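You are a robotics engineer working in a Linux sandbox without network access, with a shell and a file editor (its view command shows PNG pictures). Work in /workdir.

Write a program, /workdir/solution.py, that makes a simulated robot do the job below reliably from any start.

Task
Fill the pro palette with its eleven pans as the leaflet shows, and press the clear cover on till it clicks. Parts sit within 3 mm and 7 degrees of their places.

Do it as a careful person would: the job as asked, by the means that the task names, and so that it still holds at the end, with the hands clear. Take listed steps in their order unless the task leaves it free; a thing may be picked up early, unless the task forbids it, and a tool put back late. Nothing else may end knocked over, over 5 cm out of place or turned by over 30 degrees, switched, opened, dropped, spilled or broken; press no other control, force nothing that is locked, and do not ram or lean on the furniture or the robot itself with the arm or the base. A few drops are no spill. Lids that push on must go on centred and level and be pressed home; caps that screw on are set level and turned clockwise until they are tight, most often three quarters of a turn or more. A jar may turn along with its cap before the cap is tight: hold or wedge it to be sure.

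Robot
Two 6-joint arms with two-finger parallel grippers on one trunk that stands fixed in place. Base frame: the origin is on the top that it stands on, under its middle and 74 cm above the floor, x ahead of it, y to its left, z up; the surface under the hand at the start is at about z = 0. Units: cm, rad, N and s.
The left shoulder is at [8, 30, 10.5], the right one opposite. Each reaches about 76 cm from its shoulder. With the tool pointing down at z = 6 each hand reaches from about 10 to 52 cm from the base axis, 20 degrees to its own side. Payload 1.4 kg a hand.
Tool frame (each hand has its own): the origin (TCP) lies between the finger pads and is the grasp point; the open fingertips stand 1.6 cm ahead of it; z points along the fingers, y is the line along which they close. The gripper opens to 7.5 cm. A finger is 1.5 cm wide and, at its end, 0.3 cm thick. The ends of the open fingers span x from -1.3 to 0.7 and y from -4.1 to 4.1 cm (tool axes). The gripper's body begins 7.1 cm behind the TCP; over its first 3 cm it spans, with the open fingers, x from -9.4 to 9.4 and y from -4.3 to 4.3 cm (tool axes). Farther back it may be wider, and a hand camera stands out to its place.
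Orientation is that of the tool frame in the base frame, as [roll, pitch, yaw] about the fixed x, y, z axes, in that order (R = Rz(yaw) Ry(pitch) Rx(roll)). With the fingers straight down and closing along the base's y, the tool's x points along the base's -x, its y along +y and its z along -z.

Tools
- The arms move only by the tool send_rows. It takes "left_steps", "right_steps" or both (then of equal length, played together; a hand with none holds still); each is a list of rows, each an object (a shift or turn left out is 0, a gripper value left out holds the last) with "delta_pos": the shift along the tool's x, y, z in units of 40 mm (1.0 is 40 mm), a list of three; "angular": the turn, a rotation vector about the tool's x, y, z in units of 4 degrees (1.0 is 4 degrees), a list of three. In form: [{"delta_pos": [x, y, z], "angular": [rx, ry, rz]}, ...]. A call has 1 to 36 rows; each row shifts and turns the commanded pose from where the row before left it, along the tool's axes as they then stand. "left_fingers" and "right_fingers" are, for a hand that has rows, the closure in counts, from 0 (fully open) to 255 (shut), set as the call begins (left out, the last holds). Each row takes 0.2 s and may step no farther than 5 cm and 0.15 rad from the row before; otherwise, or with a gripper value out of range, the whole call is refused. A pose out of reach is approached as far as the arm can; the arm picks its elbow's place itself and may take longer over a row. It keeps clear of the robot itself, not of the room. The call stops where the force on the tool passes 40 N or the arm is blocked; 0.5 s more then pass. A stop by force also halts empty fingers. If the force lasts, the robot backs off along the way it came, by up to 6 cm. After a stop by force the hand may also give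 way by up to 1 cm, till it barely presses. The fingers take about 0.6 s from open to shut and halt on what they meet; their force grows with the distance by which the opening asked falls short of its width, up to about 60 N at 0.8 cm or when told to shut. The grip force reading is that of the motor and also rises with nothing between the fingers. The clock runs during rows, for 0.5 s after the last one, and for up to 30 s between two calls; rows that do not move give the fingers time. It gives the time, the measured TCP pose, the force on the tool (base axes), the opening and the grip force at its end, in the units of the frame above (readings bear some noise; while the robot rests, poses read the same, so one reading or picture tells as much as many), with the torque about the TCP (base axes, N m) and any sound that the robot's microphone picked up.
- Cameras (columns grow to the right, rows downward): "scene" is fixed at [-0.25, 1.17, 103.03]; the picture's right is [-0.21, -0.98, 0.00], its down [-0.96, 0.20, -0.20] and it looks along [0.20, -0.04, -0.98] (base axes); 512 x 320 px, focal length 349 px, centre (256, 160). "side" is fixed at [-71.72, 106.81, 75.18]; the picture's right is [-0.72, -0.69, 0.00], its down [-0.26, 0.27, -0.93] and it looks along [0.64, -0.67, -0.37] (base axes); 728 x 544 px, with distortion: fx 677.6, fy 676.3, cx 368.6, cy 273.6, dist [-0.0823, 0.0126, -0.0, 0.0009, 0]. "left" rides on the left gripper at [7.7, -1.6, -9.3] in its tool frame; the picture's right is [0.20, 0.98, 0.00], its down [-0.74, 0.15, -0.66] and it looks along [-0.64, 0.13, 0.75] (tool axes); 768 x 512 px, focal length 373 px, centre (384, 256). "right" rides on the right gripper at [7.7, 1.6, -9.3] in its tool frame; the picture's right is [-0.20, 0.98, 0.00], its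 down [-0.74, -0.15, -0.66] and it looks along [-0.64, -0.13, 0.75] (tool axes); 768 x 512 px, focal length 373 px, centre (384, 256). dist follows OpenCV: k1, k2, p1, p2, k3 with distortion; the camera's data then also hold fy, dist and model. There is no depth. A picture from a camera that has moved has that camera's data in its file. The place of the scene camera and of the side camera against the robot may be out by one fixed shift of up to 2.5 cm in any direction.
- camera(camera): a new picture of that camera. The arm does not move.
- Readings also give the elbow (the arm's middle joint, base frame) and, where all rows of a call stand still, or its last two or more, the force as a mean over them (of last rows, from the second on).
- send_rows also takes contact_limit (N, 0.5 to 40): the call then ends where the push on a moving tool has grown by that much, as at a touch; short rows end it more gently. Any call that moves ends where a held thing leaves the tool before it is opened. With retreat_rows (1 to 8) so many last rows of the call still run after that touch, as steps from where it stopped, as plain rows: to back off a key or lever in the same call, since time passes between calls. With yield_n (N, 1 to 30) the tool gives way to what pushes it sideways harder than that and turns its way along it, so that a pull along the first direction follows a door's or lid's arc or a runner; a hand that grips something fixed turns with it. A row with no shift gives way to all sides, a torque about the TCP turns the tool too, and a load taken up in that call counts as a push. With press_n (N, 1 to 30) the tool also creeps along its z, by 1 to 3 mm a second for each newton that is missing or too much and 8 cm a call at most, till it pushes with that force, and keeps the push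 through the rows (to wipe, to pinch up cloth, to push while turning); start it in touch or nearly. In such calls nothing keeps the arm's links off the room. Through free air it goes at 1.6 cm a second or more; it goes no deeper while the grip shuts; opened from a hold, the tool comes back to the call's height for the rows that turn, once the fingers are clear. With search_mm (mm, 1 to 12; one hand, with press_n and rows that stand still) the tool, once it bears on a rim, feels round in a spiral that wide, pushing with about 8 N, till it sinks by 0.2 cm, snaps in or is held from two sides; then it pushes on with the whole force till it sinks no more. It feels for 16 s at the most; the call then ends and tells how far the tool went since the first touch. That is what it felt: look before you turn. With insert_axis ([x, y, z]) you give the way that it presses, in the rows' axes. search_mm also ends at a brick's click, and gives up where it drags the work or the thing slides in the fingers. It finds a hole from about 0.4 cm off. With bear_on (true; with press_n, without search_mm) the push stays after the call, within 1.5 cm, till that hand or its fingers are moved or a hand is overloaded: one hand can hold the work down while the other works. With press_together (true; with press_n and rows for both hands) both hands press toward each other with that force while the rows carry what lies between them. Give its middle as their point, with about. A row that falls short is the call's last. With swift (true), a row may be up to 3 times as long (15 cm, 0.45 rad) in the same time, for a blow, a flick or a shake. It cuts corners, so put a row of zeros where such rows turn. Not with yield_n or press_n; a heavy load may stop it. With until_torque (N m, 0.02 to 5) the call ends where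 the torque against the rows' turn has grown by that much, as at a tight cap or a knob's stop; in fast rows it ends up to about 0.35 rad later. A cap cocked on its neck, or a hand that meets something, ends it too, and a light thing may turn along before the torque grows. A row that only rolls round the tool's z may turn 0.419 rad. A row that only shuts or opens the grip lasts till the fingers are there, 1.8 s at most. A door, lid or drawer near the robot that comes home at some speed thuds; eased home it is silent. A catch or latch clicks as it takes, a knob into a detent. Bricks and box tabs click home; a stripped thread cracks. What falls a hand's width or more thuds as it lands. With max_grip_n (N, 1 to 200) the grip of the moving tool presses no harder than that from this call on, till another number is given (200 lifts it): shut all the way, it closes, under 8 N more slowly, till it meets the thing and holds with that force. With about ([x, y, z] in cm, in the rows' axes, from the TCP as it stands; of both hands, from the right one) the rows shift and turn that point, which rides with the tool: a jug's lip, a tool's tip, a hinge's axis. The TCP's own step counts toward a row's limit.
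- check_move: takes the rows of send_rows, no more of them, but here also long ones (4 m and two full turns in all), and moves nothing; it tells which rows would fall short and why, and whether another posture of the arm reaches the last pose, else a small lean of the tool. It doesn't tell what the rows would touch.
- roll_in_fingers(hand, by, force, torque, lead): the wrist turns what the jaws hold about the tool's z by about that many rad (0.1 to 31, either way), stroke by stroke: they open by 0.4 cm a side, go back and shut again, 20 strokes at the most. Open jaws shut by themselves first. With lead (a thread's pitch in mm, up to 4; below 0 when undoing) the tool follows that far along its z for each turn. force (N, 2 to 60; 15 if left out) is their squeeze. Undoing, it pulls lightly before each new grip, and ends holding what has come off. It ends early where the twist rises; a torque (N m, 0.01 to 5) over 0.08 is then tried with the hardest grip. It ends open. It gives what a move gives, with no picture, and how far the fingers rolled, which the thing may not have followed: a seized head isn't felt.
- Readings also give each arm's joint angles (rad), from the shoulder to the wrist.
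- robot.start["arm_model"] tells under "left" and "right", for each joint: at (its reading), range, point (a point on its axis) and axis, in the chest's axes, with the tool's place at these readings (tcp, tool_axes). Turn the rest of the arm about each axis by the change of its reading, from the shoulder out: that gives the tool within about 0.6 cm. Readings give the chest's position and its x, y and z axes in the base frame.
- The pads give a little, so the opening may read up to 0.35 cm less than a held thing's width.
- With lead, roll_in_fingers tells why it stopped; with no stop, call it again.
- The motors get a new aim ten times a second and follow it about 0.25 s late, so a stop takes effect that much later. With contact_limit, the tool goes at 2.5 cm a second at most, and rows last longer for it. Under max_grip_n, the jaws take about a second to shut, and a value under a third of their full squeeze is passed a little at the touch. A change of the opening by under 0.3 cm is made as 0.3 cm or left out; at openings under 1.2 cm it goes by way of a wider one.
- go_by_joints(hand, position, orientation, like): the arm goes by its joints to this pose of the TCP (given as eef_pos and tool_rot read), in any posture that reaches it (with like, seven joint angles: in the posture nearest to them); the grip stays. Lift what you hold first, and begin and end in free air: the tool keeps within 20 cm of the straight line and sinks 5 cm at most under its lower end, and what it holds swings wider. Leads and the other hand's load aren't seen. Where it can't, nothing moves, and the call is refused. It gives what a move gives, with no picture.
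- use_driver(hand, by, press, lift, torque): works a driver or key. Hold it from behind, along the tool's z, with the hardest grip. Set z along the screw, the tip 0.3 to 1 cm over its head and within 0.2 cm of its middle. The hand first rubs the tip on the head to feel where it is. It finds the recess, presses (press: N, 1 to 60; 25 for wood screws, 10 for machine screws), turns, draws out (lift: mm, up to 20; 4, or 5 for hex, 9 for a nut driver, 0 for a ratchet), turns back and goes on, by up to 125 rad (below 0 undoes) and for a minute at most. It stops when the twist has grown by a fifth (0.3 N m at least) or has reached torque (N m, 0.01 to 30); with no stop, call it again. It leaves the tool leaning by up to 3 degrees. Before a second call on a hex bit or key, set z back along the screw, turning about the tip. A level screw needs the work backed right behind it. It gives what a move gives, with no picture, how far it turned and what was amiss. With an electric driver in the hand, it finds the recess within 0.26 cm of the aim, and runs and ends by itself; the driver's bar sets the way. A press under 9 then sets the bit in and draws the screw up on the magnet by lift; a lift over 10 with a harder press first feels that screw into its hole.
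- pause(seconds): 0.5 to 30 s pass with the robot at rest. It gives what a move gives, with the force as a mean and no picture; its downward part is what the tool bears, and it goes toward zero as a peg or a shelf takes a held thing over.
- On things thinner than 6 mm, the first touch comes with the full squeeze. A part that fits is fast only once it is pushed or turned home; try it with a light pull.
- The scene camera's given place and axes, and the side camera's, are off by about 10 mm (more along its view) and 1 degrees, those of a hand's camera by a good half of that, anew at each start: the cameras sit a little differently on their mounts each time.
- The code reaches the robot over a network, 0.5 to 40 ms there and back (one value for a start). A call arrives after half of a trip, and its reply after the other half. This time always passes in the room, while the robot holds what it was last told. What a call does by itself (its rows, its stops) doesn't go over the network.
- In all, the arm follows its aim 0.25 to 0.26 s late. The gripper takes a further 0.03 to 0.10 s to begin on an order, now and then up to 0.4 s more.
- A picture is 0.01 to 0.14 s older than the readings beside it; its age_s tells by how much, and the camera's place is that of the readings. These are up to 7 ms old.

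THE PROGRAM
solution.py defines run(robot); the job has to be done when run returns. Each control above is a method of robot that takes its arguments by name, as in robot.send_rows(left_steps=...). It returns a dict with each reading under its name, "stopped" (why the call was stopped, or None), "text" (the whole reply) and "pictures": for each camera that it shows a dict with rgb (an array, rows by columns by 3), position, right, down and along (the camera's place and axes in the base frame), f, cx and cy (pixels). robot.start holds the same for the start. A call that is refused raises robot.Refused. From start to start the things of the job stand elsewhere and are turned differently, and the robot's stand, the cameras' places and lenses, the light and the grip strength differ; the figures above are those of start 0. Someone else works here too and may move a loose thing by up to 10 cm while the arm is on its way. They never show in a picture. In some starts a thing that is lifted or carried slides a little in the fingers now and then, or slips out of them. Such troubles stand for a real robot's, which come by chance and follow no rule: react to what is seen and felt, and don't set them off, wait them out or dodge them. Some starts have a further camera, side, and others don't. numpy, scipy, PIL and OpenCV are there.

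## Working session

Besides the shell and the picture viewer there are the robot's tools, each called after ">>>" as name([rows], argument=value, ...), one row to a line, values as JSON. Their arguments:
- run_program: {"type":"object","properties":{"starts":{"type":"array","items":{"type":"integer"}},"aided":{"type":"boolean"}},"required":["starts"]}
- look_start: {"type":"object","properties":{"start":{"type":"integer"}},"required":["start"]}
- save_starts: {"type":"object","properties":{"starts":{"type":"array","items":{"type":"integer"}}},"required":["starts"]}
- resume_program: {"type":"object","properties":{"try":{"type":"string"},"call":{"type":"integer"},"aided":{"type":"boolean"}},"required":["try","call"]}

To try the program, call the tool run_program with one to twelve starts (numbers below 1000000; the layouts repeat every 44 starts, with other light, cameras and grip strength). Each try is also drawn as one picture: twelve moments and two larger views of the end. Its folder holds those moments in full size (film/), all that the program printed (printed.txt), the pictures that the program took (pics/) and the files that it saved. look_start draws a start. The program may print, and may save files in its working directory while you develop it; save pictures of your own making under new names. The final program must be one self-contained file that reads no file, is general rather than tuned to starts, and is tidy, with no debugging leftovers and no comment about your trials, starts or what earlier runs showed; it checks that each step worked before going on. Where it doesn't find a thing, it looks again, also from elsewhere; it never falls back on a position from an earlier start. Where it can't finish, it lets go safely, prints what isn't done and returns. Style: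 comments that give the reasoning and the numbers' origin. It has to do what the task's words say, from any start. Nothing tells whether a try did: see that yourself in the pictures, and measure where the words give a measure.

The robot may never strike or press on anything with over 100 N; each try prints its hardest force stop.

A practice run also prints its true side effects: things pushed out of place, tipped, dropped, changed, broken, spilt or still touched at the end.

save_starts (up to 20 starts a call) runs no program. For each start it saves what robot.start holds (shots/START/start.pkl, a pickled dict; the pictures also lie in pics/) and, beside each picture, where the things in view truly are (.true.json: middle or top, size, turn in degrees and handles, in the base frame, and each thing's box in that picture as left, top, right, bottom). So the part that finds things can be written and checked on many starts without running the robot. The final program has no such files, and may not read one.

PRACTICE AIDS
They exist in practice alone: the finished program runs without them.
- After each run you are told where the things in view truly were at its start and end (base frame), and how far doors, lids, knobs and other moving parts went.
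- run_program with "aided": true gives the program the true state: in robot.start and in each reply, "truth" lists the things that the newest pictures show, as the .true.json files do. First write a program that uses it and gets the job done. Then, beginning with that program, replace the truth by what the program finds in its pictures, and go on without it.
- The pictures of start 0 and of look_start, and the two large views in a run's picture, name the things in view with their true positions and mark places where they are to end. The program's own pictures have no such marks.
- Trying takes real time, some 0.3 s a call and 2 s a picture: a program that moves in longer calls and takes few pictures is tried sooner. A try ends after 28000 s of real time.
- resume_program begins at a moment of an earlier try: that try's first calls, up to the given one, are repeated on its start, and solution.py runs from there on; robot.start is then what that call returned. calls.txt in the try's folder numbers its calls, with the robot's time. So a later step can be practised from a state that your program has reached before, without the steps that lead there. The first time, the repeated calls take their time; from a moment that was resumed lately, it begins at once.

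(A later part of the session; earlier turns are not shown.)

View /workdir/dev/a.png

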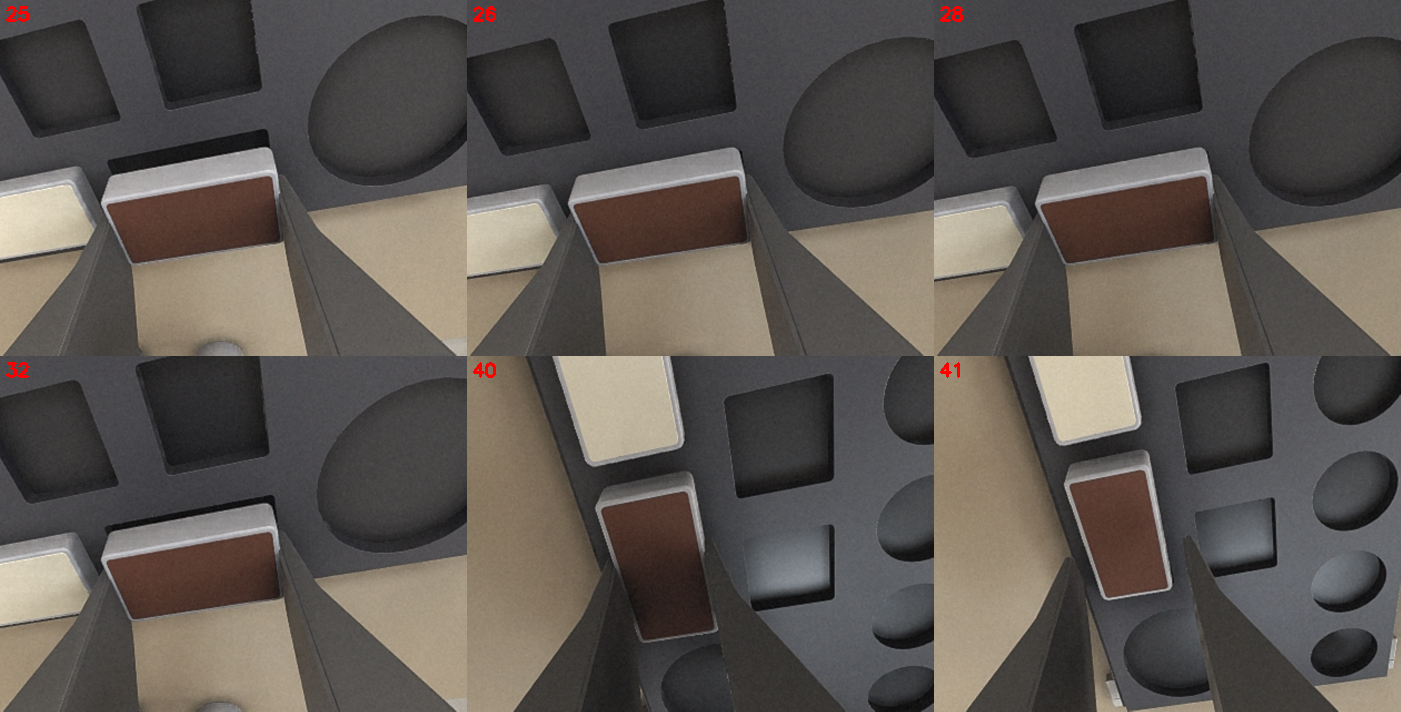

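```bash
cd /workdir; ls; wc -l src/*; ls runs | tail -5; cat src/a_geom* src/b_things*
```

```text
dev
pics
runs
shots
solution.py
src
start0
  161 src/a_geom.py
  110 src/b_things.py
  181 src/c_vision.py
  266 src/d_arm.py
  241 src/e_find.py
  158 src/f_plan.py
  132 src/g_scene.py
  545 src/h_job.py
 1794 total
018_start4
018_start40
018_start41
018_start5
018_start6
import functools
import itertools

import cv2
import numpy as np
from scipy.spatial.transform import Rotation

DEG = np.pi / 180


# ---------------------------------------------------------------- poses

def rx(a):
    c, s = np.cos(a), np.sin(a)
    return np.array([[1, 0, 0], [0, c, -s], [0, s, c]])


def ry(a):
    c, s = np.cos(a), np.sin(a)
    return np.array([[c, 0, s], [0, 1, 0], [-s, 0, c]])


def rz(a):
    c, s = np.cos(a), np.sin(a)
    return np.array([[c, -s, 0], [s, c, 0], [0, 0, 1]])


def frame(R=np.eye(3), p=(0, 0, 0)):
    T = np.eye(4)
    T[:3, :3], T[:3, 3] = R, p
    return T


def shift(x=0, y=0, z=0):
    return frame(p=(x, y, z))


def inv(T):
    return frame(T[:3, :3].T, -T[:3, :3].T @ T[:3, 3])


def apply(T, points):
    return np.asarray(points) @ T[:3, :3].T + T[:3, 3]


def to_pose(d):
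    """The pose of a shift (cm) and a rotation vector (rad)."""
    return frame(cv2.Rodrigues(np.array(d[3:], float))[0], d[:3])


def to_vector(T):
    return np.r_[T[:3, 3], Rotation.from_matrix(T[:3, :3]).as_rotvec()]


def yaw_of(T):
    return np.arctan2(T[1, 0], T[0, 0])


def tilt_of(T):
    return np.arccos(np.clip(T[2, 2], -1, 1))


def wrap(a, period=2 * np.pi):
    return (a + period / 2) % period - period / 2


def unit(v):
    v = np.asarray(v, float)
    return v / np.maximum(np.linalg.norm(v, axis=-1, keepdims=True), 1e-9)


def grid(*axes):
    return np.stack(np.meshgrid(*axes), -1).reshape(-1, len(axes))


def span(half, step):
    return np.arange(-round(half / step), round(half / step) + 1) * step


def level(T):
    return frame(rz(yaw_of(T)), T[:3, 3])


def pointing_down(yaw, pitch=0.0):
    """Tool axes with the fingers down; the hand faces `yaw`, and `pitch` swings the tips that way."""
    return rz(yaw) @ ry(-pitch) @ np.diag([-1.0, 1, -1])


# ---------------------------------------------------------------- arm geometry
# Lengths and joint ranges are those of robot.start["arm_model"]; the arms mirror each other.

SIDE = {"left": 1.0, "right": -1.0}
UPPER_ARM, FOREARM, WRIST, HAND = 26.4, (24.5, 6.0), 7.4, (16.63, 4.4)
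Q_LOW = np.array([-2.583, -1.536, 0.035, -1.536, 0.035, -2.059])
Q_HIGH = np.array([3.019, 2.059, 3.054, 1.536, 3.107, 2.059])
TOOL_IN_FLANGE = np.array([[0, 0, 1.0], [0, 1, 0], [-1, 0, 0]])


def shoulder(hand):
    return np.array([6, 30 * SIDE[hand], 10.49])


def chain(hand, q):
    """The tool's pose, and a point on and the direction of each joint's axis."""
    s = SIDE[hand]
    R1 = rz(-s * q[0])
    p2 = shoulder(hand) + R1 @ [2, 0, 0]
    R2 = R1 @ ry(q[1])
    p3 = p2 + R2 @ [0, 0, UPPER_ARM]
    R3 = R2 @ ry(q[2] - np.pi / 2)
    p4 = p3 + R3 @ [FOREARM[0], 0, FOREARM[1]]
    R4 = R3 @ ry(q[3])
    p5 = p4 + R4 @ [WRIST, 0, 0]
    R5 = R4 @ rz(s * (q[4] - np.pi / 2))
    R6 = R5 @ rx(-s * q[5])
    tool = frame(R6 @ TOOL_IN_FLANGE, p5 + R6 @ [HAND[0], 0, -HAND[1]])
    points = np.array([shoulder(hand), p2, p3, p4, p5, p5])
    axes = np.array([[0, 0, -s], R1[:, 1], R1[:, 1], R1[:, 1], s * R4[:, 2], -s * R5[:, 0]])
    return tool, points, axes


def forward(hand, q):
    return chain(hand, q)[0]


def inverse(hand, T):
    """The elbow-up joint angles for a tool pose, or None beyond the arm's length."""
    s, R = SIDE[hand], T[:3, :3]
    wrist = T[:3, 3] - HAND[0] * R[:, 2] - HAND[1] * R[:, 0] - shoulder(hand)
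    swing = np.arctan2(wrist[1], wrist[0])
    M = rz(-swing) @ R @ TOOL_IN_FLANGE.T
    dip = np.arctan2(-M[2, 0], M[0, 0])
    r = np.hypot(wrist[0], wrist[1]) - 2 - WRIST * np.cos(dip)
    z = wrist[2] + WRIST * np.sin(dip)
    fore = np.hypot(*FOREARM)
    cosine = (r * r + z * z - UPPER_ARM ** 2 - fore ** 2) / (2 * UPPER_ARM * fore)
    if abs(cosine) > 1:
        return None
    bend = np.arccos(cosine)
    q2 = np.arctan2(r, z) - np.arctan2(fore * np.sin(bend), UPPER_ARM + fore * cosine)
    q3 = bend + np.arctan2(FOREARM[1], FOREARM[0])
    return np.array([-s * swing, q2, q3, dip - q2 - q3 + np.pi / 2,
                     np.pi / 2 + s * np.arcsin(np.clip(M[1, 0], -1, 1)), -s * np.arctan2(-M[1, 2], M[1, 1])])


def gravity_torque(hand, q):
    """Rough joint torques (N m) from the links' weight; only their pattern matters, for the sag."""
    tool, p, axes = chain(hand, q)
    centres = np.array([(p[1] + p[2]) / 2, (p[2] + p[3]) / 2, (p[3] + p[4]) / 2, p[4], apply(tool, [-4, 0, -10])])
    weights = 9.81 * np.array([1.5, 1.0, 0.45, 0.4, 0.8])
    torque = np.zeros(6)
    for j in range(1, 6):
        lever = weights[j - 1:] @ (centres[j - 1:] - p[j]) / 100
        torque[j] = lever[0] * axes[j, 1] - lever[1] * axes[j, 0]
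    return torque


def jacobian(hand, q, at):
    """Shift of the point `at` and turn (base axes) for a radian of each joint."""
    _, p, axes = chain(hand, q)
    return np.vstack([np.cross(axes, at - p).T, axes.T])


# ---------------------------------------------------------------- the things
# Sizes (cm) were measured in hand-camera pictures. Each thing's frame has z up and its origin in
# the middle of its top face; the leaflet's lies in the middle of its foot.

BOARD_TOP = 0.8
BOARD_HALF, BOARD_MIDDLE = (14.0, 28.0), 5.0   # its brackets hold the palette 5 cm off its middle
PALETTE_TOP = 2.8
INSERT_HALF = (6.265, 9.465)      # the palette's raised middle, which holds the wells
CASE_HALF = (6.6, 9.8)            # the palette's outline, and the cover's
CASE_EDGE = 0.95                  # how far under the top that outline shows
PAN_HEIGHT = 1.4
PAN_RIM = 0.14                    # bare metal round the colour
LIT_RIM = 0.155                   # a round pan's rim shows wider where the fingers don't shade it
WELL_PLAY = 0.04                  # a well is this much wider than its pan on each side
SEAT_DEPTH = 0.6                  # how far a pan sinks into its well, and the cover over the insert
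COVER_HEIGHT = 2.0                # without its handle
BAND_WIDTH = 0.32                 # the gold frame on its top
HANDLE_HALF, HANDLE_HEIGHT = (0.8, 2.25), 1.4
GOLD = np.array([178.0, 155, 88])
LEAFLET_HALF, LEAFLET_LENGTH, LEAFLET_LEAN = 21.0, 30.7, 30 * DEG
# The leaflet's eight pictures: from, to (to the left), from, to (up the sheet), darkness.
LEAFLET_PRINT = [(11.3, 20, 3, 11.3, 0.45), (1, 9.4, 3.5, 7.5, 0.3), (-9.2, -0.9, 5.2, 9.7, 0.6),
                 (-19.7, -10.6, 3.9, 10, 0.65), (11, 19, 17.2, 22, 0.8), (1, 9.3, 16.9, 22, 0.45),
                 (-9.2, -0.9, 16.9, 22, 0.45), (-19.2, -10.9, 16.9, 22, 0.45)]


def circle(radius, z=0.0, count=40):
    """Points on an outline and their outward normals."""
    a = (np.arange(count) + 0.5) * 2 * np.pi / count
    out = np.c_[np.cos(a), np.sin(a), np.zeros(count)]
    return radius * out + [0, 0, z], out


def rectangle(half_x, half_y, z=0.0, count=10, corner=0.3):
    """As circle(), with `count` points a side and none within `corner` of a corner."""
    points, normals = [], []
    for nx, ny in ((1, 0), (0, 1), (-1, 0), (0, -1)):
        along = np.linspace(-1, 1, count)[:, None] * ((half_y if nx else half_x) - corner)
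        points.append([nx * half_x, ny * half_y, z] + along * [-ny, nx, 0])
        normals.append(np.tile([nx, ny, 0.0], (count, 1)))
    return np.vstack(points), np.vstack(normals)


class Part:
    """A pan or the cover: a flat block that has a seat on the palette."""

    def __init__(self, name, colour, half, height, seat, is_round=False):
        self.name, self.colour, self.half, self.height = name, np.array(colour, float), half, height
        self.is_round, self.is_cover = is_round, name == "cover"
        self.seat = shift(*seat, height - SEAT_DEPTH)  # its pose in the palette's frame when it is home
        self.pose = None                               # where it was last seen, in the base frame
        self.doubt = np.inf                            # and how far that may be out
        self.seated = False

    def note(self, pose, doubt):
        """Takes a new sighting, turned as nearly like the last one as its symmetry allows."""
        if self.is_round:
            pose = pose @ frame(rz(-yaw_of(pose)))
        elif self.pose is not None:
            pose = max((pose @ frame(rz(turn)) for turn in self.symmetry), key=lambda T: T[:3, 0] @ self.pose[:3, 0])
        self.pose, self.doubt = level(pose) if tilt_of(pose) < 2.5 * DEG else pose, doubt

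    def outline(self, grow=0.0, z=0.0):
        if self.is_round:
            return circle(self.half[0] + grow, z)
        return rectangle(self.half[0] + grow, self.half[1] + grow, z)

    def inlay(self, held=False):
        return self.outline(-LIT_RIM if self.is_round and not held else -PAN_RIM)

    def hull(self, grow=0.0):
        if self.is_round:
            ring = circle(self.half[0] + grow, 0, 12)[0]
        else:
            ring = rectangle(self.half[0] + grow, self.half[1] + grow, 0, 4, 0)[0]
        return np.vstack([ring, ring - [0, 0, self.height]])

    @property
    def symmetry(self):
        """The turns about z after which it looks the same."""
        count = 24 if self.is_round else 4 if self.half[0] == self.half[1] else 2
        return np.arange(count) * 2 * np.pi / count


def make_pans():
    """The pans in the leaflet's order (its steps 2 to 5), each with the well that it shows for it.

    The palette's x runs from the row of small round wells to the big ones. The colours are RGB
    in pictures that are balanced so that the fingers come out grey.
    """
    small, big, oblong = (1.4, 1.4), (2.6, 2.6), (1.4, 2.6)
    table = [("highlighter", (218, 213, 197), oblong, (4.1, -6.4), False),
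             ("contour", (82, 56, 47), oblong, (4.1, -0.2), False),
             ("face powder", (174, 147, 117), big, (3.0, 6.3), True),
             ("orange lip", (190, 106, 51), small, (0, -7.6), False),
             ("pink lip", (203, 126, 164), small, (0, -3.3), False),
             ("red lip", (148, 47, 53), small, (0, 1.0), False),
             ("green shadow", (89, 119, 47), small, (-4.2, 0), True),
             ("purple shadow", (97, 60, 144), small, (-4.2, 3.8), True),
             ("teal shadow", (43, 133, 134), small, (-4.2, 7.6), True),
             ("yellow shadow", (200, 173, 49), small, (-4.2, -7.6), True),
             ("blue shadow", (49, 69, 148), small, (-4.2, -3.8), True)]
    return [Part(name + " pan", colour, half, PAN_HEIGHT, well, is_round) for name, colour, half, well, is_round in table]


def on_leaflet(left, up):
    """Points of the leaning sheet in the leaflet's frame."""
    return np.c_[up * np.sin(LEAFLET_LEAN), left, up * np.cos(LEAFLET_LEAN)]
```

```bash
cd /workdir; cat src/d_arm*
```

```text
# ---------------------------------------------------------------- where the hands truly are

class Calibration:
    """A Kalman filter for what the motor readings don't tell, fed by every sight of the palette.

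    For each arm: a fixed error of each joint, its sag under the arm's weight, its backlash, a
    remainder that changes as the arm moves on, and the camera's seat. Then the palette's pose.
    """
    OFFSET, SAG, BACKLASH, REST, MOUNT = (np.arange(6) + 6 * k for k in range(5))
    FIRST = {"left": 0, "right": 30}
    PALETTE = np.arange(60, 66)
    REST_SPREAD = 0.002

    def __init__(self):
        arm = np.r_[[0.02, 0.025, 0.025, 0.04, 0.04, 0.04], [0.004] * 3, [0.01] * 3, [0.003] * 6,
                    [self.REST_SPREAD] * 6, [0.02] * 3, [0.003] * 3]
        self.x = np.zeros(66)
        self.P = np.diag(np.square(np.r_[arm, arm, np.zeros(6)]))
        self.mounts, self.palette_guess = {}, None

    def part(self, hand, name):
        return self.FIRST[hand] + name

    def pattern(self, hand, q, slack):
        """The matrix that turns the state into the six joint errors."""
        A = np.zeros((6, 66))
        for name, factor in ((self.OFFSET, 1), (self.SAG, gravity_torque(hand, q)), (self.BACKLASH, slack), (self.REST, 1)):
            A[range(6), self.part(hand, name)] = factor
        return A

    def error(self, hand, q, slack):
        return self.pattern(hand, q, slack) @ self.x

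    def mount(self, hand):
        return self.mounts[hand] @ to_pose(self.x[self.part(hand, self.MOUNT)])

    @property
    def palette(self):
        return self.palette_guess @ to_pose(self.x[self.PALETTE])

    def place_palette(self, T):
        """Starts the palette anew, lying flat at about this place."""
        self.palette_guess = frame(rz(yaw_of(T)), (T[0, 3], T[1, 3], PALETTE_TOP))
        self.x[self.PALETTE] = self.P[self.PALETTE] = self.P[:, self.PALETTE] = 0
        self.P[self.PALETTE, self.PALETTE] = np.square([5, 5, 0.03, 0.002, 0.002, 0.2])

    def loosen_palette(self, by):
        """The palette may have been pushed this far (cm) over the board."""
        self.P[self.PALETTE, self.PALETTE] += np.square([by, by, 0, 0, 0, by / 10])

    def moved(self, hand, by):
        """The remainder is forgotten as the joints move on."""
        rest, keep = self.part(hand, self.REST), np.exp(-np.abs(by) / 0.3 - 0.03)
        self.x[rest] *= keep
        self.P[rest] *= keep[:, None]
        self.P[:, rest] *= keep
        self.P[rest, rest] += self.REST_SPREAD ** 2 * (1 - keep ** 2)

    def predict(self, hand, q, slack):
        """The palette before the camera, and how that changes with the state."""
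        A, palette = self.pattern(hand, q, slack), self.palette
        true = q + A @ self.x
        seen = inv(forward(hand, true) @ self.mount(hand)) @ palette
        H = -np.kron(np.eye(2), palette[:3, :3].T) @ jacobian(hand, true, palette[:3, 3]) @ A
        back = seen[:3, :3].T
        H[:, self.part(hand, self.MOUNT)] = -np.block([[back, back @ np.cross(np.eye(3), seen[:3, 3]).T],
                                                       [np.zeros((3, 3)), back]])
        H[:, self.PALETTE] = np.eye(6)
        return seen, H

    def surprise(self, hand, q, slack, fit):
        """How many standard deviations a fit lies from what was expected."""
        seen, H = self.predict(hand, q, slack)
        miss = to_vector(inv(seen) @ fit.pose)
        return np.sqrt(abs(miss @ fit.information @ np.linalg.solve(H @ self.P @ H.T @ fit.information + np.eye(6), miss)))

    def update(self, hand, q, slack, fit):
        before = self.x.copy()
        for _ in range(3):
            seen, H = self.predict(hand, q, slack)
            gain = self.P @ H.T @ fit.information @ np.linalg.inv(H @ self.P @ H.T @ fit.information + np.eye(6))
            self.x = before + gain @ (to_vector(inv(seen) @ fit.pose) + H @ (self.x - before))
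        self.P -= gain @ H @ self.P
        self.P = (self.P + self.P.T) / 2


# ---------------------------------------------------------------- moving an arm

# How far each joint stays behind its command (rad) when it moves down and up: its friction.
LAG = np.array([[-7, -19, -18, -12, -13, -14], [5, 14, 13, 11, 11, 13]]) / 1000
BACKLASH = 0.004
FULL_GAP = 7.5


class Setback(Exception):
    """A step didn't work out; it is tried again in another way."""


def row(start, end):
    step = to_vector(inv(start) @ end)
    return {"delta_pos": (step[:3] / 4).tolist(), "angular": (step[3:] / (4 * DEG)).tolist()}


def pieces(start, end, length, turn):
    """Into how many pieces of at most this length and turn the way between two poses falls."""
    step = to_vector(inv(start) @ end)
    return int(max(np.linalg.norm(step[:3]) / length, np.linalg.norm(step[3:]) / turn)) + 1


class Arm:
    """One arm. `q` and `command` are in the motors' terms; all else is where the arm truly is."""

    def __init__(self, robot, hand, calibration):
        self.robot, self.hand, self.calibration = robot, hand, calibration
        self.q, self.slack, self.lag = None, np.zeros(6), LAG.copy()
        self.held, self.hold = None, None  # what the fingers hold, and its pose in the tool frame
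        self.width, self.stretch = 0.0, 1.0  # its width, and a factor that corrects its distance from the camera
        self.command, self.clicked, self.partner = None, False, None
        self.read(robot.start)

    def read(self, reply):
        h = self.hand
        pose = frame(Rotation.from_euler("xyz", reply[h + "_tool_rot"]).as_matrix(), reply[h + "_eef_pos"])
        q = np.array(reply[h + "_joint angles"])[[0, 1, 3, 4, 5, 6]]
        from_pose = inverse(h, pose)
        if from_pose is not None and np.abs(from_pose - q).max() < 0.004:
            q = from_pose  # the pose is given to 0.1 mm, which the rounded joint angles would spoil
        if self.q is not None:
            self.slack = np.clip(self.slack + (q - self.q) / BACKLASH, -1, 1)
            self.calibration.moved(h, q - self.q)
        self.q, self.text, self.gap = q, reply["text"], reply[h + "_finger_gap"]
        self.clicked |= any("heard" in line and ("snap" in line or "click" in line) for line in self.text.splitlines())

    @property
    def joints(self):
        return self.q + self.calibration.error(self.hand, self.q, self.slack)

    @property
    def tool(self):
        return forward(self.hand, self.joints)

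    def reading(self, joints):
        return joints - self.calibration.error(self.hand, joints, np.zeros(6))

    def solve(self, T, margin=0.05):
        """The joint angles for a tool pose; None near a joint's end or with the elbow almost straight."""
        joints = inverse(self.hand, T)
        if joints is None or joints[2] < 0.45 + 3 * margin:
            return None
        reading = self.reading(joints)
        return joints if (reading > Q_LOW + margin).all() and (reading < Q_HIGH - margin).all() else None

    def resync(self):
        """Rows count from the commanded pose. Where that isn't known, it is set to the present one."""
        if self.command is None:
            self.command, T = self.q.copy(), forward(self.hand, self.q)
            try:
                self.read(self.robot.go_by_joints(hand=self.hand, position=T[:3, 3].tolist(), like=np.insert(self.q, 2, 0).tolist(),
                                                  orientation=Rotation.from_matrix(T[:3, :3]).as_euler("xyz").tolist()))
            except self.robot.Refused:
                pass  # the present pose is then the best guess, and the lags that are learnt take up the rest

    def cut(self, a, b):
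        """The way between two joint commands in pieces that a row may have (5 cm, 0.15 rad)."""
        if pieces(forward(self.hand, a), forward(self.hand, b), 4.8, 0.14) == 1:
            return [b]
        return self.cut(a, (a + b) / 2) + self.cut((a + b) / 2, b)

    def send(self, commands, gap=None, **options):
        """Sends joint commands as rows."""
        h, path = self.hand, [self.command]
        if gap is not None:
            options[h + "_fingers"] = int(np.clip(round(255 * (1 - gap / FULL_GAP)), 0, 255))
        for command in commands:
            path += self.cut(path[-1], command)
        for first in range(0, len(path) - 1, 36):
            poses = [forward(h, q) for q in path[first:first + 37]]
            try:
                reply = self.robot.send_rows(**{h + "_steps": [row(a, b) for a, b in zip(poses, poses[1:])]}, **options)
            except self.robot.Refused as why:
                raise Setback(f"a move of the {h} arm was refused: {why}")
            self.read(reply)
            trouble = reply["stopped"] or ("out of reach" in self.text and "a row was out of reach")
            if "commanded pose is now the measured one" in self.text:  # that goes for both arms
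                self.partner.read(reply)
                self.command, self.partner.command = self.q.copy(), None
            elif trouble or "press_n" in options:
                self.command = None
            else:
                self.command = path[first + len(poses) - 1]
            if self.held is not None and self.gap < self.width - 0.6:
                raise Setback(f"the {self.let_go().name} slipped out")
            if trouble and "press_n" not in options:
                raise Setback(f"the {h} arm stopped: {trouble}")

    def follow(self, path, free=True, settle=3, **options):
        """Runs through these joint angles, each command leading its joint by the friction's lag.

        In free air the lag that is left at the end is learnt, so a repeated move comes closer.
        """
        self.resync()
        commands, command, at, slack, way = [], self.command, self.q, self.slack, np.zeros(6)
        backlash = self.calibration.x[self.calibration.part(self.hand, Calibration.BACKLASH)]
        for goal in map(self.reading, path):
            ahead = goal - backlash * slack - at
            moves = np.abs(ahead) > 0.0012
            way, slack = np.where(moves, np.sign(ahead), way), np.where(moves, np.sign(ahead), slack)
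            at = np.where(moves, goal - backlash * slack, at)
            command = np.where(moves, at + np.where(way > 0, self.lag[1], self.lag[0]), command)
            commands.append(command)
        self.send(commands + commands[-1:] * settle, **options)
        if free and np.abs(command - self.q).max() > 0.045:
            self.command = None  # twice what friction explains: the command isn't what it was thought to be
        elif free:
            for j in np.flatnonzero(way):
                k = int(way[j] > 0)
                self.lag[k, j] += 0.4 * (np.clip(command[j] - self.q[j], LAG[k, j] - 0.012, LAG[k, j] + 0.012) - self.lag[k, j])

    def straight(self, start, end, step):
        """The joint angles along a straight move of the tool."""
        count, d = pieces(start, end, step, 0.08), to_vector(inv(start) @ end)
        path = [self.solve(start @ to_pose(d * k / count), -0.02) for k in range(1, count + 1)]
        if any(joints is None for joints in path):
            raise Setback(f"a straight move is out of the {self.hand} arm's reach")
        return path

    def line(self, T, step, **options):
        self.follow(self.straight(self.tool, T, step), **options)

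    def dipped(self, joints, point, z):
        """The joint angles at which the shoulder alone has brought a point of the tool frame to height z."""
        joints = joints.copy()
        for _ in range(2):
            at = apply(forward(self.hand, joints), point)
            joints[1] += (z - at[2]) / jacobian(self.hand, joints, at)[2, 1]
        return joints

    def trim(self, point, target):
        """Corrects the wrist till a dip of the shoulder would take `point` to within 0.4 mm of `target`.

        Joints stick and slip, so each move ends some 0.5 mm off by chance: the fewer move, the better.
        """
        for _ in range(7):
            joints = self.dipped(self.joints, point, target[2])
            miss = (target - apply(forward(self.hand, joints), point))[:2]
            if np.linalg.norm(miss) < 0.04:
                return
            turn = np.linalg.solve(jacobian(self.hand, joints, target)[:2, 3:5], miss)
            self.follow([self.joints + np.r_[0, 0, 0, np.clip(turn, -0.02, 0.02), 0]], settle=2)

    def take(self, part, hold):
        self.held, self.hold, self.stretch = part, hold, 1.0
        self.width = self.gap + 0.13  # the pads give that much

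    def let_go(self):
        """Forgets the held part, which now has to be looked for under the hand."""
        part, self.held = self.held, None
        part.note(self.tool @ self.hold, np.inf)
        return part

    def stay(self, rows, **options):
        """Rows that stand still, while the fingers move or the tool presses."""
        self.resync()
        self.send([self.command] * rows, **options)
```

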